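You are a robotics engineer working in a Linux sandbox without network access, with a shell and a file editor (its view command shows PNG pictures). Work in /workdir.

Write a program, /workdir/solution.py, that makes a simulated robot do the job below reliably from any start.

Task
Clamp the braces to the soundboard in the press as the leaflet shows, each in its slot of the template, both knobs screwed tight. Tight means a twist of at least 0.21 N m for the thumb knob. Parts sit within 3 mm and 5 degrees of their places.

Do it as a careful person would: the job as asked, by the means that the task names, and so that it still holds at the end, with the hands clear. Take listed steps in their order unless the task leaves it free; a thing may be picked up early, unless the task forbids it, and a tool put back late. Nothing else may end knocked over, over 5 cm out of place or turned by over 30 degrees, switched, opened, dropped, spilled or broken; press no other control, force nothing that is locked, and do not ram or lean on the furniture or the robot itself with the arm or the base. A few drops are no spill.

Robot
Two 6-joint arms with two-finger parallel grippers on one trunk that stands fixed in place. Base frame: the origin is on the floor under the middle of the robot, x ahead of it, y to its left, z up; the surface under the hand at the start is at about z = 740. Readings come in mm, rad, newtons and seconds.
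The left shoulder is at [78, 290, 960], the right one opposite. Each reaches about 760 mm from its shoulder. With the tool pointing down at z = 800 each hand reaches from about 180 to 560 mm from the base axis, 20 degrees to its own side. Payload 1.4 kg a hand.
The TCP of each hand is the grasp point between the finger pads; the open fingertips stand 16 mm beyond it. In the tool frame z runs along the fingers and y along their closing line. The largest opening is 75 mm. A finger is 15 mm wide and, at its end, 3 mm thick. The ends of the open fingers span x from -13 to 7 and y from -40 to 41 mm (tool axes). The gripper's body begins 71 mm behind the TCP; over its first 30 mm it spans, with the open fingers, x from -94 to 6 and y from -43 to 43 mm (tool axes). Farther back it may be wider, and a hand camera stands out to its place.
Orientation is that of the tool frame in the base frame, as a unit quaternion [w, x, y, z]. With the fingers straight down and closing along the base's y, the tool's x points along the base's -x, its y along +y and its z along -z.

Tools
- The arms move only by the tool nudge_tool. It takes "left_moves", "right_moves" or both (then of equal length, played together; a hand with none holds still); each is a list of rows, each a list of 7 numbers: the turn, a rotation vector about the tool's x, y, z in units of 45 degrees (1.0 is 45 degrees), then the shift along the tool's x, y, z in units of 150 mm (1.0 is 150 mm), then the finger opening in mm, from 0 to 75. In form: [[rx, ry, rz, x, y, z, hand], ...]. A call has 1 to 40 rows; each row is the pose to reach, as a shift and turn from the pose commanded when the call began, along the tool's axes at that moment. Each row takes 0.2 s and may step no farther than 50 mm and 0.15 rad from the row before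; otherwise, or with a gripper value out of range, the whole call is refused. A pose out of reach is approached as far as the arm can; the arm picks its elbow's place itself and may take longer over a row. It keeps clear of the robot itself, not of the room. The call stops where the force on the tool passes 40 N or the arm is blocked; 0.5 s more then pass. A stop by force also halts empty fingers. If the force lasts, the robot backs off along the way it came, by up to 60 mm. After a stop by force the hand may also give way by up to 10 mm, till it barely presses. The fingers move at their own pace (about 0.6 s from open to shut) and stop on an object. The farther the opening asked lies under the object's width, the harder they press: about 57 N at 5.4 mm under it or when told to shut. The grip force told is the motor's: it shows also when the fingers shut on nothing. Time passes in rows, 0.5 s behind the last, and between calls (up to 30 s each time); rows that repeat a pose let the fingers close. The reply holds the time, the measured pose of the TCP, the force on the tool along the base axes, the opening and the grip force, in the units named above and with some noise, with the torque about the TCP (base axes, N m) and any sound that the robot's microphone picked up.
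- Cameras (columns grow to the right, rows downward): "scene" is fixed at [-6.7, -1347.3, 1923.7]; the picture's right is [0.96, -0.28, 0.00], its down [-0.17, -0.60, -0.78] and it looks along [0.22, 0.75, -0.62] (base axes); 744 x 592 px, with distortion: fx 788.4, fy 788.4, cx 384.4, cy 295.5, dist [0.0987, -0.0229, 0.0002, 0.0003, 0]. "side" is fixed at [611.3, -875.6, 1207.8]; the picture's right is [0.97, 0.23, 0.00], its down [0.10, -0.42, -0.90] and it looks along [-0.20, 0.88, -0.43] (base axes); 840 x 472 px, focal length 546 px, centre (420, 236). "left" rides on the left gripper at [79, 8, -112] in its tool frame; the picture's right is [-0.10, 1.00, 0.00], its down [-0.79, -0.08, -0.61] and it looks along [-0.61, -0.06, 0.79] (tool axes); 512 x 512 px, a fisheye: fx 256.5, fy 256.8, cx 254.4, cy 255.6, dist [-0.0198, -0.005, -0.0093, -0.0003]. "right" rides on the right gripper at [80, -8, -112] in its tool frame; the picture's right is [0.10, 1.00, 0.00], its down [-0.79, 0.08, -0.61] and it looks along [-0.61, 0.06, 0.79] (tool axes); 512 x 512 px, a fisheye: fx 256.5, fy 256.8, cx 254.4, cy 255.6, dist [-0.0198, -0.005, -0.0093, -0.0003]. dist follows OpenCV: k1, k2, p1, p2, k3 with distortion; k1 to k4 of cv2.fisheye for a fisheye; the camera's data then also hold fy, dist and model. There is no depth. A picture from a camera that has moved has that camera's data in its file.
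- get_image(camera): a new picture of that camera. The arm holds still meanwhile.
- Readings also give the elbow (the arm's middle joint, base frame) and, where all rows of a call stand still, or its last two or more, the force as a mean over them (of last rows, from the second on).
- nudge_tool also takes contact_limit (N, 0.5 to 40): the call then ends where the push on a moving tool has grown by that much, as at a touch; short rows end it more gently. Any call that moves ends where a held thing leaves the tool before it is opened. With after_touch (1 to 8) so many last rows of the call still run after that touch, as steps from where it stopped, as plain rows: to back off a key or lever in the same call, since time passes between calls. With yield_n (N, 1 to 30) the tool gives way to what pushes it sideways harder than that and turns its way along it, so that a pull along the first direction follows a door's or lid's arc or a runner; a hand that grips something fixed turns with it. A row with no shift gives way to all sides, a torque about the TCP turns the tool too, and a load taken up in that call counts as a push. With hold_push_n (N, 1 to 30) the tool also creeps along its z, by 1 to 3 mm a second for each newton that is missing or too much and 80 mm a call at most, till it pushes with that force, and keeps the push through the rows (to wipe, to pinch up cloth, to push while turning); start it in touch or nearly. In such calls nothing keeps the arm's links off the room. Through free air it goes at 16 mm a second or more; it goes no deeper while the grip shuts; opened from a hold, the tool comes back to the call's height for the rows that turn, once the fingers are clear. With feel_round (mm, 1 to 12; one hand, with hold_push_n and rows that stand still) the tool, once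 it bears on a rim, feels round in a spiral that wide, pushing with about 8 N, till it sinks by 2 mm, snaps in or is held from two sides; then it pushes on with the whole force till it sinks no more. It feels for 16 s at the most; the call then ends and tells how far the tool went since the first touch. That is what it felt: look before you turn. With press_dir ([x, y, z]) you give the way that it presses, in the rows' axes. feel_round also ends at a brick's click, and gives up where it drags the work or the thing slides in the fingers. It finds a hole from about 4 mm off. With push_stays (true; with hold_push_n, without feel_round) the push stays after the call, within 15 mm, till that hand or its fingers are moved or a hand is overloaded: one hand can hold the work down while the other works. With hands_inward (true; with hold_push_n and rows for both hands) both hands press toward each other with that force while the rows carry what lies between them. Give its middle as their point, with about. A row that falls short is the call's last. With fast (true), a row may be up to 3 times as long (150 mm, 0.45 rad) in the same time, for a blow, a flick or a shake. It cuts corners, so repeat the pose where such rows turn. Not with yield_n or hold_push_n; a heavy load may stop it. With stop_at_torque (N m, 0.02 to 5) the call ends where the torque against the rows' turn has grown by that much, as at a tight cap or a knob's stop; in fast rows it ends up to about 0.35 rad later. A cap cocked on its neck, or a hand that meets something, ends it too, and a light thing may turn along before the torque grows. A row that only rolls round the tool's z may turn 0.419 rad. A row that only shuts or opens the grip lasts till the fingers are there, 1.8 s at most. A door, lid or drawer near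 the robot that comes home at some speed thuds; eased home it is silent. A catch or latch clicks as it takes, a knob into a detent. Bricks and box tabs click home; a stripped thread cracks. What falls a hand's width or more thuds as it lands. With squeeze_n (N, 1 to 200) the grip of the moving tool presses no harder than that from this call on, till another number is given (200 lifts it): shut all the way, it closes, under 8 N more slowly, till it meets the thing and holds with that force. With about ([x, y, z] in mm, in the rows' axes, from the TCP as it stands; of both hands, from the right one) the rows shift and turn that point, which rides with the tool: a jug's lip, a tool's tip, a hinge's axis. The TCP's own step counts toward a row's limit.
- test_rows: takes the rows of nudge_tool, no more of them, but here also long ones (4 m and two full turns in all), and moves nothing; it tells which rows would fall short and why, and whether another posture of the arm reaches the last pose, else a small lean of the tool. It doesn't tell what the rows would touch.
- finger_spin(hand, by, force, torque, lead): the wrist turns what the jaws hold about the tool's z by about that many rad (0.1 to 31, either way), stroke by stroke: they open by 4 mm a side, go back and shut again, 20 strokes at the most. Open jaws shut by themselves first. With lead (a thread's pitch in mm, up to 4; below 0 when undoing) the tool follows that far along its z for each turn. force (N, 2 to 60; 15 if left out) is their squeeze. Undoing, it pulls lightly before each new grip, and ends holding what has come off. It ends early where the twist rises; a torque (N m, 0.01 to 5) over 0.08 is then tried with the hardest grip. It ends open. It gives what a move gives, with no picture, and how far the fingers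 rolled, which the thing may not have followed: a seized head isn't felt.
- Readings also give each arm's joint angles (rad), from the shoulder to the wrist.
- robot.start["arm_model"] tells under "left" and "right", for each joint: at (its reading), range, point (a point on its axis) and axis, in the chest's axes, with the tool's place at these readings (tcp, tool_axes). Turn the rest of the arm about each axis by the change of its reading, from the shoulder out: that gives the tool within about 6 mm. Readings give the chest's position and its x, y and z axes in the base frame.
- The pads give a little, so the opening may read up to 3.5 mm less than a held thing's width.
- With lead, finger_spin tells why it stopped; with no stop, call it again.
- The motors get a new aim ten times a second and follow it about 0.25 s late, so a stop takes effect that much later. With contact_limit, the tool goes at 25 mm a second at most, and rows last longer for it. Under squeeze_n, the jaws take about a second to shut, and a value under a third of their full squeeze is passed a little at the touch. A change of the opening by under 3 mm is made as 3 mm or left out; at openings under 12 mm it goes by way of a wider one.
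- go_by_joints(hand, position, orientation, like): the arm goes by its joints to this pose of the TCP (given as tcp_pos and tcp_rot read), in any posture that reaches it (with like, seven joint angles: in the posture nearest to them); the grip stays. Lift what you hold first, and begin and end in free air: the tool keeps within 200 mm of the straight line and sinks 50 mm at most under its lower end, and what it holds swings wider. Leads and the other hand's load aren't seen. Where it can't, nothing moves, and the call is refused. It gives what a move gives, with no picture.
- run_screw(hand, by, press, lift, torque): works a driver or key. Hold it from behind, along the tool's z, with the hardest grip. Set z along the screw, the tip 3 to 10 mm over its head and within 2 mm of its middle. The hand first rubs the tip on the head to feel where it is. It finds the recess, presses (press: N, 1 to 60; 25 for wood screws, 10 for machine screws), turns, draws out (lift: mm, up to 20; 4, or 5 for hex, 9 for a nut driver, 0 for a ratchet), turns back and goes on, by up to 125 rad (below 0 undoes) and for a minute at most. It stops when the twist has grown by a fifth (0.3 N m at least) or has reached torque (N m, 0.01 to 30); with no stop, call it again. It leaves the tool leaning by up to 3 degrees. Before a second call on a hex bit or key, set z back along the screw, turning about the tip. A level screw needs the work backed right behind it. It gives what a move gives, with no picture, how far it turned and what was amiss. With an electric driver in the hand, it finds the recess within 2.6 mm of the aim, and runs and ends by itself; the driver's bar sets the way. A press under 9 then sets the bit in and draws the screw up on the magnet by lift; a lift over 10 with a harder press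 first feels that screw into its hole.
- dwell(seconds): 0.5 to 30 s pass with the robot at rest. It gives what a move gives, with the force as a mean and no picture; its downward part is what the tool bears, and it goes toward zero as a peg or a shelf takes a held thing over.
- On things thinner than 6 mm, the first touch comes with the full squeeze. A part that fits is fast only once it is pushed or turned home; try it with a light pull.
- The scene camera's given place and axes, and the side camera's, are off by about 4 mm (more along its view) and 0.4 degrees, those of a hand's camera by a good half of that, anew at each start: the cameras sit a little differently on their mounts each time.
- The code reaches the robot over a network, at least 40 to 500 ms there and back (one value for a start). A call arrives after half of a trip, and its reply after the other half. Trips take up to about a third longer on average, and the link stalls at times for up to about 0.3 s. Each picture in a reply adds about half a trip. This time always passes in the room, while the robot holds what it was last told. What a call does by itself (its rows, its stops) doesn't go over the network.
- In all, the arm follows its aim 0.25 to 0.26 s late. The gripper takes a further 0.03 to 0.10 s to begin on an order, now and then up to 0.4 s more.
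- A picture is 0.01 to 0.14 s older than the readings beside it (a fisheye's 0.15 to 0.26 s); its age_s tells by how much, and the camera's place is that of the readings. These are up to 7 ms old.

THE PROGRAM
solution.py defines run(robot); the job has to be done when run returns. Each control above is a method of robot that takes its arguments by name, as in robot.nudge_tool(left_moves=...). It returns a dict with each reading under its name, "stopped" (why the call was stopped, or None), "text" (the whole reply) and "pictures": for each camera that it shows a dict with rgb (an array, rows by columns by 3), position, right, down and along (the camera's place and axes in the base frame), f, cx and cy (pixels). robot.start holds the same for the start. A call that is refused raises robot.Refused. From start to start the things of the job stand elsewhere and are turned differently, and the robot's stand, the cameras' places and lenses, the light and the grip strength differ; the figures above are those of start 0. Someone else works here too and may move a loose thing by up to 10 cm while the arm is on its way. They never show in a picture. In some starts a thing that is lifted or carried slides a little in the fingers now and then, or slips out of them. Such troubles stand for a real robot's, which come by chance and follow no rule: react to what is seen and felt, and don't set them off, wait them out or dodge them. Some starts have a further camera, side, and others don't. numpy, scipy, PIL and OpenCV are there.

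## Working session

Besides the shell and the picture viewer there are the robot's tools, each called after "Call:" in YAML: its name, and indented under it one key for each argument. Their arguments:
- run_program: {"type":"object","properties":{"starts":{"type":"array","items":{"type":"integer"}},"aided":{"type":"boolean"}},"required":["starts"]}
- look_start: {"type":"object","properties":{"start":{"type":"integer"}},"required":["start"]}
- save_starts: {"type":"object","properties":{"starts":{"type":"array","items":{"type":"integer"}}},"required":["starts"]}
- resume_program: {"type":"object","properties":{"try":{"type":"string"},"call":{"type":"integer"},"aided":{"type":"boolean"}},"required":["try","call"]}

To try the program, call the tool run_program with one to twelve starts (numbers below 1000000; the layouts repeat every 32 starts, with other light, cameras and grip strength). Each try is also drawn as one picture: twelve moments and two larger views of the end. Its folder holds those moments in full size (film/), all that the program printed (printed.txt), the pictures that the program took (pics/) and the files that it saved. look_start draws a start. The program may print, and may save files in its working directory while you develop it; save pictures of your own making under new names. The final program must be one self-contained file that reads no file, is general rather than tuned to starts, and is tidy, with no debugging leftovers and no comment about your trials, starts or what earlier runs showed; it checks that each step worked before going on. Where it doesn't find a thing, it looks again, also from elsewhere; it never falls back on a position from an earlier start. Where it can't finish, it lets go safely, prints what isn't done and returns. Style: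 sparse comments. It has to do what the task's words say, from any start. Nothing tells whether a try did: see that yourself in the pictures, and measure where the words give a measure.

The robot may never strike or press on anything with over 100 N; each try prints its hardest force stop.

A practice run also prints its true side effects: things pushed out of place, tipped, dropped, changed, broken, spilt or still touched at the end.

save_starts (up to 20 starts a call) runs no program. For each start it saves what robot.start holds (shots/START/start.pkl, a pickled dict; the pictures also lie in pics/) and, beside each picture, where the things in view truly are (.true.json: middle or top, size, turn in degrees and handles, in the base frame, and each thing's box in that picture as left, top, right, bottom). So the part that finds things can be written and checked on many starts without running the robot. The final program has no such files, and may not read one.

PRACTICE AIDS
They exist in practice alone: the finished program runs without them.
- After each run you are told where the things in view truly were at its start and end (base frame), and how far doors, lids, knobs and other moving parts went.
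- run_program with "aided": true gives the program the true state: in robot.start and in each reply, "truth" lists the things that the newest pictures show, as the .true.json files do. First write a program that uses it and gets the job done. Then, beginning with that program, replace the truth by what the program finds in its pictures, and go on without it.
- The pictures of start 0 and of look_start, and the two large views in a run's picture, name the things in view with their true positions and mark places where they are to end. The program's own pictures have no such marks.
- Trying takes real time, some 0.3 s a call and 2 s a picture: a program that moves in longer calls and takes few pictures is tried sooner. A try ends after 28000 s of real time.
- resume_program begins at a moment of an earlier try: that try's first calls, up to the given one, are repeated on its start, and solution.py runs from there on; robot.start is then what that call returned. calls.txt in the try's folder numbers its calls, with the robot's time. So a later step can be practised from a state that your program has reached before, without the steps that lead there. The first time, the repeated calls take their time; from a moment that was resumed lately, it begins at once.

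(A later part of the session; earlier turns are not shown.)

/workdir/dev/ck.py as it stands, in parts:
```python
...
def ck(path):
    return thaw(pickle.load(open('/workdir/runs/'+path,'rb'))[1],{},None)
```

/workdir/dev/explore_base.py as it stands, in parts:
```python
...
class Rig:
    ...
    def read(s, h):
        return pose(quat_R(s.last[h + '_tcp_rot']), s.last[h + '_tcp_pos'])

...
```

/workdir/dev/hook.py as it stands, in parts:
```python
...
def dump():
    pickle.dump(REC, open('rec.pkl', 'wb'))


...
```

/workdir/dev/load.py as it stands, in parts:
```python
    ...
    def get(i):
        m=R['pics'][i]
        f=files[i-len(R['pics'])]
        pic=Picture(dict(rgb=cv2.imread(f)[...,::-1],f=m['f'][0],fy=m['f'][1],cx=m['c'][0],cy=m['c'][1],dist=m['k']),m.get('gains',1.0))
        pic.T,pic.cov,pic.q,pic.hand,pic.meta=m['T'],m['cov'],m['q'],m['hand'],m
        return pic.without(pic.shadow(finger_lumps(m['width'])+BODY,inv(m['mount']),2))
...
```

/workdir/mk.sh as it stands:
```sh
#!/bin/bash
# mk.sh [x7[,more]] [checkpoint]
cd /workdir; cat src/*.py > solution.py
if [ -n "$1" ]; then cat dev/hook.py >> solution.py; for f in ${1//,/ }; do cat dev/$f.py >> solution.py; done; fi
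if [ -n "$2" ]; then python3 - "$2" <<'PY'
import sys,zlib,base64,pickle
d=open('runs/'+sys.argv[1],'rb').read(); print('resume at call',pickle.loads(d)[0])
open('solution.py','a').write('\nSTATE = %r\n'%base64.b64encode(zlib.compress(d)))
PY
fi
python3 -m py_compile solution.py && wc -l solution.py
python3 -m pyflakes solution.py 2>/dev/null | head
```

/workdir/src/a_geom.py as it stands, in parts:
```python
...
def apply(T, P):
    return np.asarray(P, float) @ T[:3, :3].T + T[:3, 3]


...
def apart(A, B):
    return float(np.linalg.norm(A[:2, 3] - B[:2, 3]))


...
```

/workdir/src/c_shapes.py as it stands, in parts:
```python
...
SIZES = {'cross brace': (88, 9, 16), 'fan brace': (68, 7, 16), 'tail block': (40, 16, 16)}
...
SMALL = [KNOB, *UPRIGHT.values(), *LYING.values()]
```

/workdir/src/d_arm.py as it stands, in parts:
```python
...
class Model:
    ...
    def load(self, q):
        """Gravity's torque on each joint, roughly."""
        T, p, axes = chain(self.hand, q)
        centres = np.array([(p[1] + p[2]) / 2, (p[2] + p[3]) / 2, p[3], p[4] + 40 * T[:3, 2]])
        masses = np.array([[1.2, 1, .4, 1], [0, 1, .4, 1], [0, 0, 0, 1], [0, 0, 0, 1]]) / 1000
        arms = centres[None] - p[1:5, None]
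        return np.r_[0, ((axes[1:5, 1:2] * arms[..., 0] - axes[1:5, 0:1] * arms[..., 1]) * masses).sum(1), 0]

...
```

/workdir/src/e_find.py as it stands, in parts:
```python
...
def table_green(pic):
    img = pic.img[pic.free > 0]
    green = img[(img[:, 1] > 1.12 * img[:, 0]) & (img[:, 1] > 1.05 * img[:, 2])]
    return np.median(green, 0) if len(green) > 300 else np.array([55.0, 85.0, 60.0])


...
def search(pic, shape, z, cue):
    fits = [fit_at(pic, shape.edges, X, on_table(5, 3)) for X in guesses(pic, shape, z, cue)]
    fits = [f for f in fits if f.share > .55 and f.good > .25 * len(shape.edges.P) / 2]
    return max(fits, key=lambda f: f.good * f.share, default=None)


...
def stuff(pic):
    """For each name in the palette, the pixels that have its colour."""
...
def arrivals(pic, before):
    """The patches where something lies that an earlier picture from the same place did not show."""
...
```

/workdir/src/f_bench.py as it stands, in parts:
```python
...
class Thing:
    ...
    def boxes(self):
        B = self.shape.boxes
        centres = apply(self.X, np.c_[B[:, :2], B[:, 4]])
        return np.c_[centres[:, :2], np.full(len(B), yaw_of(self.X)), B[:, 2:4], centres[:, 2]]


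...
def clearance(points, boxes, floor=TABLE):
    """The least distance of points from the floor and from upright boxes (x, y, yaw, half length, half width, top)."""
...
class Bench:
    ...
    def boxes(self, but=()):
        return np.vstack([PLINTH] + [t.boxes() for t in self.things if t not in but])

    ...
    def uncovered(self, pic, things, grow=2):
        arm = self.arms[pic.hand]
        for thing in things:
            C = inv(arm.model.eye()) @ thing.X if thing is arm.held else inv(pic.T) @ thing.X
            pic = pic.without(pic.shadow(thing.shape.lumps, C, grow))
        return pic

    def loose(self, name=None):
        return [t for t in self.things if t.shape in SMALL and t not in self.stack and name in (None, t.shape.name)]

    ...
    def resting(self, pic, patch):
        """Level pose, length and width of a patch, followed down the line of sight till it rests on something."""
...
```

```bash
cd /workdir; cat dev/hook.py dev/x7.py dev/x14.py dev/st.py dev/sub.py dev/tr.sh dev/drops.py; ls dev runs/047*| head -120
```

```text
import pickle, time, os, copy, traceback
np.set_printoptions(precision=2, suppress=True, linewidth=170)
REC = {'pics': [], 'calls': [], 'notes': []}
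_look, _note = Arm.look, Arm.note
NOW = {'t': 0.0, 'call': 0, 'reply': None}


def say(*a):
    with open('log.txt', 'a') as f:
        print(f"[{NOW['t']:.0f}s c{NOW['call']} p{len(REC['pics']) - 1}]", *a, file=f)


def look_(self):
    pic = _look(self)
    REC['pics'].append(dict(hand=self.hand, q=pic.q, T=pic.T, cov=pic.cov, width=self.width, mount=self.model.mount, eye=self.model.eye(),
                            gains=self.gains, f=pic.f, c=pic.c, k=pic.k, t=NOW['t'], call=NOW['call'], fits=[], truth=NOW.get('truth')))
    pic.rec = REC['pics'][-1]
    return pic


def note_(self, reply):
    _note(self, reply)
    NOW['t'], NOW['reply'] = reply['t'], reply
    REC['calls'].append((self.hand, reply['t'], self.q.copy(), getattr(self, 'aim', self.q).copy(), self.width, reply[self.hand + '_force'], reply[self.hand + '_ft_torque'], NOW['call'], self.model.tool(self.q)))
    for line in reply.get('text', '').split('\n'):
        if 'sound' in line or 'heard' in line:
            say(line)


Arm.look, Arm.note = look_, note_
_fit = Fit.__init__


def fit_(self, pic, E, guess, cov, reach=None):
    _fit(self, pic, E, guess, cov, reach)
    if hasattr(pic, 'rec'):
        pic.rec['fits'].append(dict(E=len(E.P), top=round(float(E.P[:, 2].max()), 1), guess=guess, cov=cov, C=self.C, good=self.good, share=self.share))


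Fit.__init__ = fit_


class Counted:
    def __init__(self, robot):
        self.robot, self.start, self.Refused = robot, robot.start, robot.Refused

    def __getattr__(self, name):
        f = getattr(self.robot, name)

        def call(**kw):
            r = f(**kw)
            NOW['call'] += 1
            if 'truth' in r:
                NOW['truth'] = r['truth']
            return r
        return call


def dump():
    pickle.dump(REC, open('rec.pkl', 'wb'))


def freeze(o, memo):
    if isinstance(o, Shape):
        return ('@shape', o.name, o.top)
    if isinstance(o, Counted):
        return ('@robot',)
    if isinstance(o, Picture):
        return ('@pic', cv2.imencode('.jpg', np.clip(o.img * .8, 0, 255).astype(np.uint8), [1, 95])[1], {k: v for k, v in o.__dict__.items() if k not in ('img', 'rec')})
    if isinstance(o, (list, tuple)):
        return type(o)(freeze(v, memo) for v in o)
    if isinstance(o, dict):
        return {freeze(k, memo): freeze(v, memo) for k, v in o.items()}
    if type(o).__name__ in globals() and hasattr(o, '__dict__'):
        if id(o) in memo:
            return ('@ref', id(o))
        memo.add(id(o))
        return ('@obj', id(o), type(o).__name__, freeze(o.__dict__, memo))
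    return o


def thaw(o, memo, robot):
    if isinstance(o, tuple) and o and isinstance(o[0], str) and o[0][:1] == '@':
        if o[0] == '@shape':
            return next(s for s in [v for v in globals().values() if isinstance(v, Shape)] + [*UPRIGHT.values(), *LYING.values()] if (s.name, s.top) == o[1:])
        if o[0] == '@pic':
            pic = object.__new__(Picture)
            pic.__dict__.update(o[2], img=cv2.imdecode(o[1], 1).astype(np.float32) / .8)
            return pic
        if o[0] == '@robot':
            return robot
        if o[0] == '@ref':
            return memo[o[1]]
        memo[o[1]] = new = object.__new__(globals()[o[2]])
        new.__dict__.update(thaw(o[3], memo, robot))
        return new
    if isinstance(o, (list, tuple)):
        return type(o)(thaw(v, memo, robot) for v in o)
    if isinstance(o, dict):
        return {thaw(k, memo, robot): thaw(v, memo, robot) for k, v in o.items()}
    return o


def checkpoint(b, name):
    pickle.dump((NOW['call'], freeze(b, set())), open(f'ck_{name}.pkl', 'wb'))



def restored(robot, cls):
    robot = Counted(robot)
    if 'STATE' not in globals():
        return cls(robot), True
    import base64, zlib
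    NOW['call'], state = pickle.loads(zlib.decompress(base64.b64decode(STATE)))
    b = thaw(state, {}, robot)
    b.__class__ = cls
    for arm in b.arms.values():
        arm.__dict__.setdefault('gains', 1.0)
    return b, False


_send = Arm.send
REC['sends'] = []


def send_(self, aims, pace=1.0, **options):
    before, aim = self.q.copy(), self.aim.copy()
    try:
        return _send(self, aims, pace, **options)
    finally:
        r = NOW['reply']
        REC['sends'].append(dict(hand=self.hand, q0=before, aim0=aim, aims=np.clip(aims, Q_MIN, Q_MAX), q=self.q.copy(), pace=pace, call=NOW['call'], t=NOW['t'],
                                 held=self.held.shape.name if self.held else None, F=r[self.hand + '_force'], M=r[self.hand + '_ft_torque'], opt=options))


Arm.send = send_


def traced(cls, name, after):
    f = getattr(cls, name)

    def g(self, *a, **k):
        c = NOW['call']
        r = f(self, *a, **k)
        after(self, r, NOW['call'] - c, *a, **k)
        return r
    setattr(cls, name, g)


def _heights(self, r, n, arm, level, keys):
    say('   keys', r.ravel(), 'shares', [round(f['share'], 2) for f in REC['pics'][-1]['fits']])


traced(Hands, 'offsets', _heights)
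traced(Arm, 'mend', lambda self, r, n, measure, within, tries: within < .6 and say('   mend', n, measure()[0]))
traced(Hands, 'take', lambda self, r, n, arm, thing, grasp, *a: say('took', f'@{arm.tool()[0, 3]:.0f},{arm.tool()[1, 3]:.0f} lean {np.linalg.norm(rvec(grasp.A[:3, :3] @ grasp.G[:3, :3].T)) / DEG:.0f}', thing.shape.name, arm.hand, 'tilt', grasp.tilt, apply(grasp.G, [2, 0, 14]), 'span', round(grasp.span, 1), 'width', round(arm.width, 1), 'calls', n))

traced(Bench, 'scan', lambda self, r, n, pic: say('scan', pic.T[:2, 3].round(), [f"{t.shape.name[:4]}{t.shape.top}@{t.X[0, 3]:.0f},{t.X[1, 3]:.0f} {t.trust:.2f}" for t in r]))

_rub = Hands.rub


def rub_(self, arm, seat, offsets, enough):
    out, r = [str((inv(seat) @ arm.tool() @ arm.held.X)[:3, 3].round(1)) + ':'] * bool(len(offsets)), False
    for o in offsets:
        r = _rub(self, arm, seat, [o], enough)
        out.append(str((inv(seat) @ arm.tool() @ arm.held.X)[:3, 3].round(1)))
        if r:
            break
    out and say('   rub', r, *out)
    return r


Hands.rub = rub_


def truth_of(name):
    return [(np.round(t['centre']).astype(int).tolist(), round(t['yaw']), round(t['tilt'])) for t in NOW.get('truth') or [] if name in t['name'] and 'rest' not in t['name']]


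traced(Hands, 'proud', lambda self, r, n, arm, thing, *a: say('proud', thing.shape.name, round(r, 1), [round(f['share'], 2) for f in REC['pics'][-1]['fits']], [t for t in truth_of(thing.shape.name) if t[0][2] > 758]))
traced(Hands, 'turn_knob', lambda self, r, n, arm, seat, grasp, start, end, step, idle: say('   stroke', arm.hand, grasp.tilt, round(start / DEG), round(end / DEG), f'most {r:.2f} idle {np.median(idle):.2f} calls {n}'))
traced(Job, "find_again", lambda self, r, n, thing, trial: say('again', thing.shape.name, untwist(thing.X), truth_of(thing.shape.name)))


def print(*a, **k):
    import builtins
    if k or a[0] != 'Trouble:':
        builtins.print(*a, **k)
    if not k:
        say('##', *a)


def run(robot):
    b, fresh = restored(robot, Job)
    for key, value in dict(scanned=set(), work=None, idle={}, done=0).items():
        b.__dict__.setdefault(key, value)
    for t in b.things:
        t.__dict__.setdefault('origin', t.X)
    b.done = globals().get('FIRST', b.done)
    steps = list(b.steps())[:globals().get('LAST', 99)]
    steps = [(n, (lambda *a: None) if k in globals().get('SKIP', ()) else f, a) for k, (n, f, a) in enumerate(steps)]
    t0 = time.time()
    try:
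        while b.done < len(steps) and b.attempt(*steps[b.done][1:], robot.Refused):
            b.done += 1
            say('done', steps[b.done - 1][0], f'real {time.time() - t0:.0f}')
            checkpoint(b, str(b.done))
        b.attempt(b.withdraw, (), robot.Refused)
        print('left:', [s[0] for s in steps[b.done:]][:1], f'real {time.time() - t0:.0f}')
    except Exception:
        say(traceback.format_exc()[-900:])
        print('crash')
    finally:
        dump()


_sound = Hands.sound


def sound_(self, arm, base, beside):
    before = arm.held.X[:3, 3].copy()
    _sound(self, arm, base, beside)
    say('   sound', arm.held.X[:3, 3] - before)


Hands.sound = sound_
traced(Job, 'stand_up', lambda self, r, n, thing: say('stood', r.shape.top, truth_of(thing.shape.name)))
traced(Hands, 'put', lambda self, r, n, arm, X: say('put', untwist(X)))
_foot = foot_side


def foot_side(pic, fit, shape):
    r = _foot(pic, fit, shape)
    say('   foot', r, 'eye', inv(fit.C)[:3, 3], [round(f['share'], 2) for f in pic.rec['fits']], round(yaw_of(fit.X) / DEG), [t for t in truth_of(shape.name) if t[2] > 45])
    return r
traced(Hands, 'track_press', lambda self, r, n, arm: say('press', self.press.X[:2, 3], round(yaw_of(self.press.X) / DEG, 1), [round(f['share'], 2) for f in REC['pics'][-1]['fits']], truth_of('orange')))
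traced(Hands, 'draw_press', lambda self, r, n, d: say('drew', d, n))

traced(Bench, 'resting', lambda self, r, n, pic, patch: r[1] > 18 and r[2] > 5 and say('   patch', r[0][:3, 3].round(), round(yaw_of(r[0]) / DEG), round(r[1]), round(r[2]), 'far', round(np.linalg.norm(pic.T[:3, 3] - r[0][:3, 3]))))
traced(Hands, 'seize', lambda self, r, n, arm, thing, grasp, wider=3: wider > 3 and say('   SEIZE', r, round(arm.width, 1), 'tip', apply(arm.tool(), (2, 0, 14)).round(), 'low', grasp.low, 'tilt', grasp.tilt, 'open', grasp.opening, truth_of(thing.shape.name)))


DROPS = {}
_travel14, _getattr14 = Bench.travel, Counted.__getattr__


def travel14(self, arm, q, pace=1.0):
    rng = NOW.setdefault('rng', np.random.default_rng(int(abs(arm.q[0]) * 1e7)))
    key = arm.held and (arm.held.shape.name, self.done)
    if key and NOW.setdefault('drops', {}).get(key, 0) < DROPS.get(key[0], 0) and apart(arm.model.tool(q), arm.tool()) > 60:
        NOW['drops'][key] = NOW['drops'].get(key, 0) + 1
        NOW["drop"] = (rng.uniform(globals().get("UMIN", .05), 1), arm)
    return _travel14(self, arm, q, pace)


def getattr14(self, name):
    call = _getattr14(self, name)

    def dropping(**kw):
        u, arm = NOW.pop('drop')
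        key = arm.hand + '_moves'
        rows = [list(r) for r in kw[key]]
        P = (np.array(rows)[:, 3:6] @ chain(arm.hand, arm.aim)[0][:3, :3].T)[:, :2]
        s = np.cumsum(np.linalg.norm(np.diff(P, axis=0, prepend=0), axis=1))
        k = int(np.searchsorted(s, u * s[-1]))
        rows = (rows + [list(rows[-1]) for _ in range(3)])[:k + 2]
        for r in rows[max(0, k - 1):]:
            r[6] = min(75.0, arm.width + 30)
        call(**{key: rows})
        r = call(**{key: [[0.0] * 7] * 3})
        r['stopped'] = f'test drop of the {arm.held.shape.name} at {u:.2f}, {(arm.model.tool(arm.q) @ arm.held.X)[:3, 3].round()}'
        return r
    return dropping if name == 'nudge_tool' and 'drop' in NOW else call


Bench.travel, Counted.__getattr__ = travel14, getattr14


def attempt14(self, step, args, refused):
    for trial in range(globals().get('TRIALS', 7)):
        try:
            if trial:
                self.recover(trial)
            step(*args)
            return True
        except (Trouble, refused) as trouble:
            print('Trouble:', trouble)
    print('Trouble:', 'GAVE UP', args[0] if args and isinstance(args[0], str) else '')
    self.free_hand()
    self.work = None
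    return step.__name__ in ('set_brace', 'start_knob')


Job.attempt = attempt14
exec(open('/workdir/dev/ck.py').read())
_l=open('/workdir/dev/load.py').read(); exec(_l[_l.index('def load'):])
import re,ast
def cases(runs):
    out=[]
    for d in sorted(sum([glob.glob(f'/workdir/runs/{r}_start*') for r in runs],[])):
        run=d.split('/')[-1]; R=pickle.load(open(d+'/rec.pkl','rb')); L=open(d+'/log.txt').read().split('\n'); done=0; seen=[]
        for k,l in enumerate(L):
            done+='] done ' in l
            m=re.search(r"c(\d+) p(\d+)\] STRAY '(.*)' (\[.*?\]) (\[.*\]) TRUTH",l)
            if m:
                p=int(m[2]); name=m[3]; point=np.array(ast.literal_eval(m[4]))
                def tr(i): return [t for t in R['pics'][i]['truth'] or [] if t['name']==name]
                T={tuple(np.round(t['centre'])):t for i in range(p-2,min(p+2,len(R['pics']))) for t in tr(i) if not (abs(t['centre'][2]-774)<1 and t['tilt']<3)}
                out.append(dict(run=run,p=p,name=name,point=point,found=ast.literal_eval(m[5]),truth=list(T.values()),done=done,call=int(m[1])))
    return out
def targets(runs):
    seen=set(); out=[]; cache={}
    for c in cases(runs):
        R=cache.setdefault(c['run'],None) or pickle.load(open(f"/workdir/runs/{c['run']}/rec.pkl",'rb')); cache[c['run']]=R
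        for t in R['pics'][c['p']]['truth'] or []:
            P=np.array(t['centre']); key=(c['run'],tuple(np.round(P/6)))
            if t['name']==c['name'] and not (t['tilt']<2 and abs(P[2]-748)<1) and not (abs(P[2]-774)<1 and t['tilt']%180<3) and key not in seen and np.linalg.norm(P[:2]-c['point'][:2])<175:
                seen.add(key); out.append(dict(c,P=P,tilt=t['tilt'],hit=any(np.linalg.norm(np.array(f[1])-P)<14 for f in c['found'])))
    return out
def sub(f,a,b,n=1):
    s=open('/workdir/src/'+f).read(); assert s.count(a)>=1,(f,a); assert n==0 or s.count(a)==n,(f,a,s.count(a)); open('/workdir/src/'+f,'w').write(s.replace(a,b))
def swap(f,name,new):
    import re
    s=open('/workdir/src/'+f).read()
    m=re.search(r'^( *)(def|class) '+name+r'\b.*\n(?:(?:\1 +.*)?\n)*',s,re.M); assert m,name
    old=m.group(0); tail=old[len(old.rstrip('\n')):]
    open('/workdir/src/'+f,'w').write(s[:m.start()]+(new.strip('\n')+tail if new.strip() else '')+s[m.end():])
#!/bin/bash
# troubles of a run, with repeats folded
for d in /workdir/runs/$1_start*; do echo "== $(basename $d) $(grep -c . $d/log.txt) lines"; grep -E "##|Error|File" $d/log.txt | sed -e 's/## Trouble: //' -e 's/; the commanded pose.*//' -e 's/the \(left\|right\) arm was stopped: //' | awk '{k=$0; sub(/^\[[^]]*\] /,"",k); if(k==last){n++} else {if(n)printf " (+%d)",n; if(NR>1)printf "\n"; printf "  %s",substr($0,1,150); n=0}; last=k} END{if(n)printf " (+%d)",n; printf "\n"}'; done
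import sys,re,glob,ast
import numpy as np
for d in sorted(glob.glob(f'/workdir/runs/{sys.argv[1]}_start*')):
    print('==',d.split('/')[-1]); line=''; at=None; last=None
    for l in open(d+'/log.txt'):
        m=re.search(r'c(\d+) p(\d+)\] ## Trouble: .*test drop of the (.*) at ([\d.]+), \[(.*)\]',l)
        if m:
            line+=f' [c{m[1]} p{m[2]} DROP {m[3][:5]} {m[4]} z{float(m[5].split()[2]):.0f}'; at=np.array([float(v) for v in m[5].split()]); last=None
        elif ' again ' in l and at is not None:
            T=ast.literal_eval(l[l.index('] [',l.index('again'))+2:])
            T=[t for t in T if not (t[0][2] in (774,808) and t[2]<3)]
            if T:
                t=min(T,key=lambda t:np.linalg.norm(np.array(t[0][:2])-at[:2])); line+=f' -> {t[0]} t{t[2]} d{np.linalg.norm(np.array(t[0][:2])-at[:2]):.0f}]'
            at=None
        elif '## Trouble' in l:
            k=re.sub(r'the (left|right) arm was stopped.*hand\): |; the commanded.*|\bthe ','',l.split('Trouble: ')[1].strip())[:34]
            line+='+' if k==last else f' !{k}'; last=k
            if 'GAVE UP' in l: print(' ',line); line=''
        elif ' stood ' in l: line+=' stood'
        elif '] done ' in l:
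            if '!' in line or 'DROP' in line: print(' ',line,'OK')
            line=''; last=None
dev:
armdata.pkl
caulset.py
checkset.py
ck.py
d.py
det.py
dett.py
drops.py
e.py
ex1.py
ex2.py
ex3.py
ex4.py
explore_base.py
gt.py
heldset.py
hook.py
ins.py
kin.py
lay.py
load.py
masks75.pkl
mount.pkl
parts_ba.pkl
pfit.py
plan.py
plot.py
press_ba.pkl
src_before_knobs
st.py
stray2.py
strays.py
sub.py
tr.sh
vis.py
x1.py
x10.py
x11.py
x13.py
x14.py
x2.py
x3.py
x4.py
x5.py
x6.py
x7.py
x8.py
x9.py

runs/047_start13:
calls.txt
ck_1.pkl
ck_10.pkl
ck_11.pkl
ck_2.pkl
ck_3.pkl
ck_4.pkl
ck_5.pkl
ck_6.pkl
ck_7.pkl
ck_8.pkl
ck_9.pkl
film
film.png
log.txt
pics
printed.txt
rec.pkl
solution.py

runs/047_start16:
calls.txt
ck_1.pkl
ck_10.pkl
ck_11.pkl
ck_2.pkl
ck_3.pkl
ck_4.pkl
ck_5.pkl
ck_6.pkl
ck_7.pkl
ck_8.pkl
ck_9.pkl
film
film.png
log.txt
pics
printed.txt
rec.pkl
solution.py

runs/047_start17:
calls.txt
ck_1.pkl
ck_10.pkl
ck_11.pkl
ck_2.pkl
ck_3.pkl
ck_4.pkl
ck_5.pkl
ck_6.pkl
ck_7.pkl
ck_8.pkl
ck_9.pkl
film
film.png
log.txt
pics
printed.txt
rec.pkl
solution.py

runs/047_start19:
calls.txt
ck_1.pkl
ck_10.pkl
ck_11.pkl
ck_2.pkl
ck_3.pkl
```

```bash
cd /workdir; cat dev/stray2.py; cat dev/ck.py; cat dev/load.py | head -60; grep -n "SEIZE" runs/047_start*/log.txt | cut -c1-230 | head -70
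```

```text
def changed(pic, before):
    """The pixels that show something else than an earlier picture from the same place did, other than mat or holder."""
    def tones(img):
        red, green, blue = cv2.split(np.log(cv2.GaussianBlur(img, (0, 0), .9) + 12))
        return cv2.merge([red - green, blue - green, .35 * green])

    grid = np.indices(pic.free.shape)[::-1].transpose(1, 2, 0)
    uv = before.project(pic.on_plane(grid, TABLE + 20)).reshape(grid.shape)
    now, then, near = tones(pic.img), tones(before.sample(uv)), np.ones((3, 3))
    then += np.median((now - then)[pic.free > 0], 0)
    gap = np.linalg.norm(now - np.clip(now, cv2.erode(then, near), cv2.dilate(then, near)), axis=2)
    masks = stuff(pic)
    return (gap > .07) & before.sample(uv, before.free, cv2.INTER_NEAREST) & pic.free & ~masks['mat'] & ~masks['holder'], gap
exec(open('/workdir/dev/plan.py').read().split("if __name__")[0])
_h=open('/workdir/dev/hook.py').read()
class Counted: pass
exec(_h[_h.index('def thaw'):_h.index('def checkpoint')])
def ck(path):
    return thaw(pickle.load(open('/workdir/runs/'+path,'rb'))[1],{},None)
exec(open('/workdir/dev/e.py').read().replace('__file__','"/workdir/dev/e.py"'))
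def load(run):
    R=pickle.load(open(f'/workdir/runs/{run}/rec.pkl','rb'))
    files=[f for f in sorted(glob.glob(f'/workdir/runs/{run}/pics/*.png'),key=lambda f:int(os.path.basename(f).split('_')[0])) if not os.path.basename(f).startswith('000') and ('left' in f or 'right' in f)]
    def get(i):
        m=R['pics'][i]
        f=files[i-len(R['pics'])]
        pic=Picture(dict(rgb=cv2.imread(f)[...,::-1],f=m['f'][0],fy=m['f'][1],cx=m['c'][0],cy=m['c'][1],dist=m['k']),m.get('gains',1.0))
        pic.T,pic.cov,pic.q,pic.hand,pic.meta=m['T'],m['cov'],m['q'],m['hand'],m
        return pic.without(pic.shadow(finger_lumps(m['width'])+BODY,inv(m['mount']),2))
    return R,get
def truth(start):
    out={}
    for f in glob.glob(f'/workdir/shots/{start%32}/pics/*.true.json'):
        d=json.load(open(f))
        for t in (d['things'] if isinstance(d,dict) and 'things' in d else d):
            out[json.dumps({k:v for k,v in t.items() if 'box' not in k},sort_keys=True)]=t
    return list(out.values())
def crop(pic,items,uv,half=40,k=3,gain=1.5,label='',mask=False):
    im=draw(pic,items,k,gain,mask); im=np.pad(im,((half*k,half*k),(half*k,half*k),(0,0)))
    x,y=(np.clip(511-np.round(uv),0,511)*k).astype(int); im=im[y:y+2*half*k,x:x+2*half*k].copy()
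    cv2.putText(im,label,(2,12),0,.42,(255,255,0),1)
    return im
def shapes_by_len():
    return {len(s.edges.P):s for s in [PRESS,BOARD,TEMPLATE,CAUL,KNOB,*LYING.values(),*UPRIGHT.values()]}
def shown(get,i,k=2,only=None,gain=1.4):
    pic=get(i); S=shapes_by_len()
    return draw(pic,[(S[f['E']].edges.coloured((0,0,0)),f['C']) for f in pic.meta['fits'] if f['E'] in S and (only is None or S[f['E']] in only)],k,gain,label=str(i))
def calls(R,a,b,X=None):
    for c in R['calls']:
        if a<=c[7]<=b:
            T=c[8] if X is None else inv(X)@c[8]
            print(c[7],f'{c[1]:.1f}',apply(T,[2,0,14]).round(1),f'w{c[4]:.1f}','F',np.array(c[5]),'M',np.array(c[6]),'lag',((c[3]-c[2])/DEG).round(1))
def held_view(run,ids,half=60,k=4,both=False):
    R,get=load(run); S=shapes_by_len(); out=[]
    for i in ids:
        pic=get(i); F=pic.meta['fits']
        items=[(S[f['E']].edges.coloured((0,0,0)),f['C']) for f in F if f["E"] in S]
        out.append(crop(pic,items if both else items[:1],pic.lens(F[0]['C'][None,:3,3])[0],half,k,1.4,f'{run[4:]} {i}'))
    return out
def over_view(run,ids,half=70,k=3):
    R,get=load(run); S=shapes_by_len(); out=[]
    for i in ids:
        pic=get(i); F=pic.meta['fits']; H=[f for f in F if f['E'] in S and S[f['E']] in SMALL]
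        items=[(S[H[0]['E']].edges.coloured((0,0,0)),H[0]['C'])] if H else []
        items+=[(TEMPLATE.edges,f['C']) for f in F if f['E'] not in S and f['E']>200]
        out.append(crop(pic,items,pic.lens((H or F)[0]['C'][None,:3,3])[0],half,k,1.4,f'{run[4:]} {i}'))
    return out
runs/047_start13/log.txt:63:[446s c231 p73]    SEIZE True 15.1 tip [432.  -2. 755.] low 1.5 tilt 0 open 40 [([472, 86, 744], -100, 90), ([437, -7, 755], 119, 91)]
runs/047_start13/log.txt:90:[670s c347 p100]    SEIZE True 8.5 tip [356. 221. 745.] low 1.5 tilt 0 open 40 [([354, 220, 748], 59, 0), ([360, -251, 744], 120, 90)]
runs/047_start13/log.txt:129:[904s c478 p136]    SEIZE True 15.2 tip [ 408. -213.  746.] low 1.5 tilt 30 open 40 [([586, 77, 774], 0, 0), ([433, -225, 745], 152, 92)]
runs/047_start13/log.txt:223:[1463s c773 p210]    SEIZE True 15.0 tip [ 497. -206.  745.] low 1.5 tilt 15 open 40 [([619, -55, 774], -83, 0), ([500, -203, 744], 44, 90), ([585, -54, 774], -91, 180)]
runs/047_start13/log.txt:275:[1790s c943 p252]    SEIZE True 15.6 tip [ 525. -369.  750.] low 1.5 tilt 0 open 40 [([529, -367, 755], 87, 90)]
runs/047_start16/log.txt:54:[415s c234 p75]    SEIZE True 11.9 tip [ 280. -193.  743.] low 1.5 tilt 0 open 40 [([459, -562, 748], 20, 0), ([280, -197, 748], -80, 0)]
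runs/047_start16/log.txt:70:[520s c292 p94]    SEIZE True 11.8 tip [ 391. -562.  745.] low 1.5 tilt 0 open 40 [([389, -565, 748], 20, 0), ([290, -189, 748], -81, 0)]
runs/047_start16/log.txt:103:[725s c406 p129]    SEIZE True 15.1 tip [ 365. -175.  743.] low 1.5 tilt 0 open 40 [([364, -177, 745], 93, 90), ([534, 78, 774], 0, 0)]
runs/047_start16/log.txt:186:[1212s c670 p200]    SEIZE True 66.9 tip [ 570. -178.  745.] low 1.5 tilt 45 open 75.0 [([568, -55, 774], -83, 0), ([534, -55, 774], -90, 0), ([570, -186, 744], 5, 90)]
runs/047_start16/log.txt:225:[1488s c817 p241]    SEIZE True 15.5 tip [ 448. -491.  746.] low 1.5 tilt 15 open 40 [([445, -494, 748], -155, 0)]
runs/047_start17/log.txt:56:[434s c233 p72]    SEIZE True 8.8 tip [538. -67. 778.] low 1.5 tilt 30 open 40 [([539, -55, 781], -22, 1), ([533, -202, 748], -10, 0)]
runs/047_start17/log.txt:93:[645s c352 p104]    SEIZE True 10.5 tip [ 356. -538.  746.] low 1.5 tilt 0 open 40 [([369, -524, 748], -60, 0), ([584, 79, 774], 0, 0)]
runs/047_start17/log.txt:108:[736s c404 p121]    SEIZE True 9.0 tip [ 359. -536.  746.] low 1.5 tilt 0 open 40 [([373, -521, 748], -59, 0), ([584, 79, 774], 0, 0)]
runs/047_start17/log.txt:129:[832s c458 p138]    SEIZE True 9.0 tip [ 382. -501.  747.] low 1.5 tilt 15 open 40 [([393, -489, 748], -14, 1), ([584, 79, 774], 0, 0)]
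runs/047_start17/log.txt:225:[1432s c771 p217]    SEIZE True 15.1 tip [ 565. -114.  780.] low 1.5 tilt 30 open 40 [([552, -101, 781], -1, 179)]
runs/047_start17/log.txt:242:[1514s c817 p234]    SEIZE True 15.1 tip [ 505. -135.  770.] low 1.5 tilt 15 open 40 [([512, -124, 772], -17, 180)]
runs/047_start19/log.txt:84:[466s c252 p78]    SEIZE True 12.0 tip [ 584. -153.  780.] low 1.5 tilt 30 open 40 [([587, -156, 781], 156, 0), ([515, -365, 748], -122, 180)]
runs/047_start19/log.txt:123:[663s c360 p109]    SEIZE True 8.4 tip [ 567. -167.  779.] low 1.5 tilt 30 open 40 [([539, -169, 781], -177, 0), ([534, 28, 774], 180, 180)]
runs/047_start19/log.txt:141:[745s c406 p126]    SEIZE True 7.8 tip [533.  32. 782.] low 1.5 tilt 45 open 40 [([545, -285, 762], 164, 160), ([535, 29, 774], 180, 180)]
runs/047_start19/log.txt:175:[912s c500 p154]    SEIZE True 12.0 tip [535. -46. 780.] low 1.5 tilt 30 open 40 [([545, -285, 762], 164, 160), ([535, -49, 774], 180, 180)]
runs/047_start19/log.txt:265:[1531s c825 p230]    SEIZE True 11.8 tip [534. -44. 778.] low 1.5 tilt 30 open 40 [([595, -309, 756], 108, 96), ([569, -105, 774], -83, 0), ([536, -104, 774], 90, 0)]
runs/047_start19/log.txt:285:[1616s c872 p247]    SEIZE True 8.4 tip [ 479. -311.  754.] low -13 tilt 15 open 40 [([595, -309, 756], 108, 96), ([569, -105, 774], -83, 0), ([536, -104, 774], 90, 0)]
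runs/047_start19/log.txt:305:[1715s c928 p266]    SEIZE True 12.0 tip [ 544. -287.  746.] low 1.5 tilt 15 open 40 [([595, -310, 756], 108, 95), ([569, -105, 774], -83, 0), ([536, -104, 774], 90, 0)]
runs/047_start19/log.txt:324:[1827s c989 p285]    SEIZE False 74.5 tip [ 607. -324.  744.] low 1.5 tilt 20 open 75.0 [([611, -324, 752], 140, 103), ([569, -105, 774], -83, 0), ([536, -104, 774], 90, 0)]
runs/047_start19/log.txt:325:[1848s c999 p285]    SEIZE False 74.8 tip [ 608. -321.  744.] low 1.5 tilt 20 open 75.0 [([613, -316, 743], 171, 90), ([569, -105, 774], -83, 0), ([536, -104, 774], 90, 0)]
runs/047_start19/log.txt:326:[1864s c1007 p285]    SEIZE False 74.8 tip [ 608. -322.  746.] low 1.5 tilt 25 open 75.0 [([613, -316, 743], 171, 90), ([569, -105, 774], -83, 0), ([536, -104, 774], 90, 0)]
runs/047_start19/log.txt:374:[2190s c1178 p326]    SEIZE True 11.5 tip [ 611. -181.  784.] low -6 tilt 45 open 40 [([602, -206, 772], 155, 90)]
runs/047_start19/log.txt:401:[2284s c1229 p343]    SEIZE True 15.4 tip [ 605. -204.  769.] low 1.5 tilt 30 open 40 [([601, -204, 772], 166, 89)]
runs/047_start22/log.txt:58:[390s c233 p75]    SEIZE True 10.3 tip [ 351. -278.  744.] low 1.5 tilt 0 open 40 [([358, -274, 748], 28, 0), ([327, -421, 749], -76, 91)]
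runs/047_start22/log.txt:103:[639s c379 p113]    SEIZE True 15.4 tip [ 319. -357.  750.] low 1.5 tilt 0 open 40 [([536, 128, 774], 180, 0), ([322, -354, 752], -22, 90)]
runs/047_start22/log.txt:232:[1301s c766 p207]    SEIZE True 15.4 tip [ 412. -104.  746.] low 1.5 tilt 30 open 40 [([415, -105, 748], -141, 90)]
runs/047_start3/log.txt:72:[476s c247 p82]    SEIZE True 8.9 tip [ 413. -303.  744.] low 1.5 tilt 0 open 40 [([592, -255, 772], -30, 0), ([416, -298, 748], 116, 0)]
runs/047_start3/log.txt:142:[771s c419 p149]    SEIZE True 13.2 tip [ 589. -260.  770.] low 1.5 tilt 30 open 40 [([593, -253, 772], -29, 0), ([535, -21, 774], 180, 0)]
runs/047_start3/log.txt:152:[861s c468 p166]    SEIZE True 8.2 tip [ 488. -311.  745.] low 1.5 tilt 15 open 40 [([472, -295, 748], -25, 1), ([535, -21, 774], 180, 0)]
runs/047_start3/log.txt:162:[955s c520 p183]    SEIZE True 8.2 tip [ 465. -308.  743.] low 1.5 tilt 0 open 40 [([469, -302, 748], -36, 0), ([535, -21, 774], 180, 0)]
runs/047_start3/log.txt:212:[1217s c669 p226]    SEIZE True 67.0 tip [ 626. -410.  746.] low 1.5 tilt 35 open 75.0 [([679, -385, 748], 24, 0), ([568, -154, 774], 97, 0), ([629, -400, 744], -117, 90)]
runs/047_start3/log.txt:282:[1657s c914 p288]    SEIZE True 8.4 tip [ 554. -104.  778.] low 1.5 tilt 30 open 40 [([439, -413, 748], -58, 0)]
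runs/047_start3/log.txt:300:[1749s c968 p307]    SEIZE True 15.6 tip [ 437. -417.  742.] low 1.5 tilt 0 open 40 [([441, -412, 749], -61, 1)]
runs/047_start5/log.txt:76:[608s c285 p83]    SEIZE True 15.4 tip [ 493. -345.  749.] low 1.5 tilt 0 open 40 [([328, -174, 748], 78, 0), ([503, -335, 752], -63, 90)]
runs/047_start5/log.txt:120:[937s c438 p121]    SEIZE True 15.4 tip [ 333. -135.  751.] low 1.5 tilt 0 open 40 [([536, 129, 774], 180, 0), ([340, -131, 753], -137, 92)]
runs/047_start5/log.txt:172:[1310s c598 p160]    SEIZE True 15.1 tip [ 463. -432.  746.] low 1.5 tilt 15 open 40 [([650, -159, 748], -88, 0), ([549, -413, 743], 14, 90), ([475, -422, 744], 176, 90)]
runs/047_start5/log.txt:248:[1847s c846 p220]    SEIZE False 74.5 tip [536. 138. 777.] low 1.5 tilt -5 open 75.0 [([569, -5, 774], -83, 0), ([534, -5, 774], 90, 0), ([432, 56, 743], -94, 90)]
runs/047_start5/log.txt:249:[1863s c852 p220]    SEIZE True 66.9 tip [430.  49. 746.] low 1.5 tilt 35 open 75.0 [([569, -5, 774], -83, 0), ([534, -5, 774], 90, 0), ([433, 56, 744], -94, 90)]
runs/047_start5/log.txt:279:[1970s c901 p237]    SEIZE True 13.7 tip [ 376. -208.  753.] low 1.5 tilt 0 open 40 [([569, -5, 774], -83, 0), ([534, -5, 774], 90, 0), ([451, 221, 759], -78, 85)]
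runs/047_start5/log.txt:307:[2092s c960 p256]    SEIZE True 15.7 tip [448. 214. 754.] low -13 tilt 0 open 40 [([569, -5, 774], -83, 0), ([535, -5, 774], 90, 0), ([445, 223, 759], -75, 83)]
runs/047_start5/log.txt:363:[2428s c1119 p297]    SEIZE True 15.4 tip [ 592. -115.  769.] low 1.5 tilt 30 open 40 [([596, -105, 772], 6, 0)]
runs/047_start9/log.txt:74:[396s c209 p71]    SEIZE False 39.9 tip [ 468. -222.  746.] low -6 tilt 15 open 40 [([308, -213, 748], -40, 0), ([470, -216, 764], -172, 11)]
runs/047_start9/log.txt:102:[504s c266 p91]    SEIZE False 39.9 tip [ 464. -219.  747.] low -6 tilt 15 open 40 [([311, -226, 744], -67, 90), ([469, -214, 756], -164, 0)]
runs/047_start9/log.txt:103:[515s c271 p91]    SEIZE True 12.0 tip [ 465. -214.  755.] low 1.5 tilt 15 open 40 [([311, -226, 744], -67, 90), ([469, -213, 756], -164, 0)]
runs/047_start9/log.txt:174:[839s c440 p136]    SEIZE True 15.5 tip [ 345. -351.  749.] low 1.5 tilt 0 open 40 [([534, 127, 774], 0, 0), ([351, -349, 752], -129, 91)]
runs/047_start9/log.txt:259:[1224s c636 p187]    SEIZE True 15.2 tip [ 362. -269.  751.] low 1.5 tilt 30 open 40 [([588, -134, 743], 3, 90), ([627, -147, 743], -141, 90), ([569, -5, 774], -83, 0)]
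runs/047_start9/log.txt:345:[1729s c888 p248]    SEIZE False 53.8 tip [541. 144. 777.] low 1.5 tilt 25 open 54 [([562, -191, 748], 176, 0)]
runs/047_start9/log.txt:346:[1754s c897 p248]    SEIZE True 15.5 tip [ 369. -181.  750.] low -13 tilt 0 open 40 [([562, -191, 748], 176, 0)]
runs/047_start9/log.txt:373:[1869s c959 p267]    SEIZE True 15.3 tip [ 555. -191.  744.] low 1.5 tilt 15 open 40 [([562, -189, 748], 178, 0)]
```

```bash
cd /workdir; cat > dev/strayev.py <<'EOF'
exec(open('/workdir/dev/st.py').read())
import sys
rows=[]
for d in sorted(glob.glob('/workdir/runs/047_start*'))[int(sys.argv[1])::2]:
    run=d.split('/')[-1]; R,get=load(run); L=open(d+'/log.txt').read().split('\n')
    dones=[int(re.search(r' p(\d+)\]',l)[1]) for l in L if '] done ' in l]
    J=ck(run+'/ck_5.pkl'); B=list(J.before.values()); P=R['pics']; i=dones[4]+1
    while i<len(P)-14:
        if all(P[i+k]['hand']==B[k].hand and apart(P[i+k]['T'],B[k].T)<12 for k in range(15)):
            K=sum(p<i for p in dones); J=ck(f'{run}/ck_{K}.pkl')
            name=['cross brace']*2+['fan brace']*3+['tail block']; name=name[K-5]
            T={tuple(np.round(np.array(t['centre'])/3)):t for k in range(15) for t in P[i+k]['truth'] or [] if t['name'] in SIZES}
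            known=[t for t in J.things if t.shape in SMALL and t not in J.loose(name)]
            fixtures=np.vstack([t.boxes() for t in known]+[rest.boxes()[:2] for rest in J.rests.values()])
            size=SIZES[name][0]
            for k in range(15):
                pic=J.uncovered(get(i+k),known,3); m=stuff(pic)
                for patch in arrivals(pic,B[k]):
                    X,length,width=J.resting(pic,patch)
                    far,ends=np.linalg.norm(pic.T[:3,3]-X[:3,3]),apply(X,np.outer([1,-1],[.4*length,0,0]))
                    fr=min(max(clearance(e[None],box[None],0) for e in ends) for box in fixtures)
                    if .45*size<length<size+25 and 6<width<36 and far<450 and X[0,3]>170:
                        px=cv2.findNonZero(patch).reshape(-1,2).astype(float); ev=np.linalg.eigvalsh(np.cov(px.T)); fill=len(px)/np.sqrt(144*ev.prod())
                        thick=cv2.distanceTransform(patch,cv2.DIST_L2,3).max()*far/256*2
                        dist=min([np.linalg.norm(np.array(t['centre'][:2])-X[:2,3]) for t in T.values() if t['name']==name and not (abs(t['centre'][2]-774)<1 and t['tilt']%180<3)],default=999)
                        lum=np.median(pic.img[patch>0],0)/table_green(pic)
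                        rows.append(dict(run=run,i=i,k=k,name=name,X=X[:3,3],length=length,width=width,far=far,fr=fr,fill=fill,thick=thick,col=m[name][patch>0].mean(),wood=sum(m[n] for n in SIZES)[patch>0].mean(),tpl=m['template'][patch>0].mean(),dist=dist,lum=lum))
            i+=15
        else: i+=1
pickle.dump(rows,open(f'/tmp/strayev{sys.argv[1]}.pkl','wb'))
EOF
./mk.sh; (OMP_NUM_THREADS=1 timeout 560 python3 dev/strayev.py 0 & OMP_NUM_THREADS=1 timeout 560 python3 dev/strayev.py 1; wait) 2>&1 | tail; ls -la /tmp/strayev*
```

```text
2000 solution.py
-rw-r--r-- 1 agent agent 57747 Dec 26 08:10 /tmp/strayev0.pkl
-rw-r--r-- 1 agent agent 88948 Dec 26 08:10 /tmp/strayev1.pkl
```

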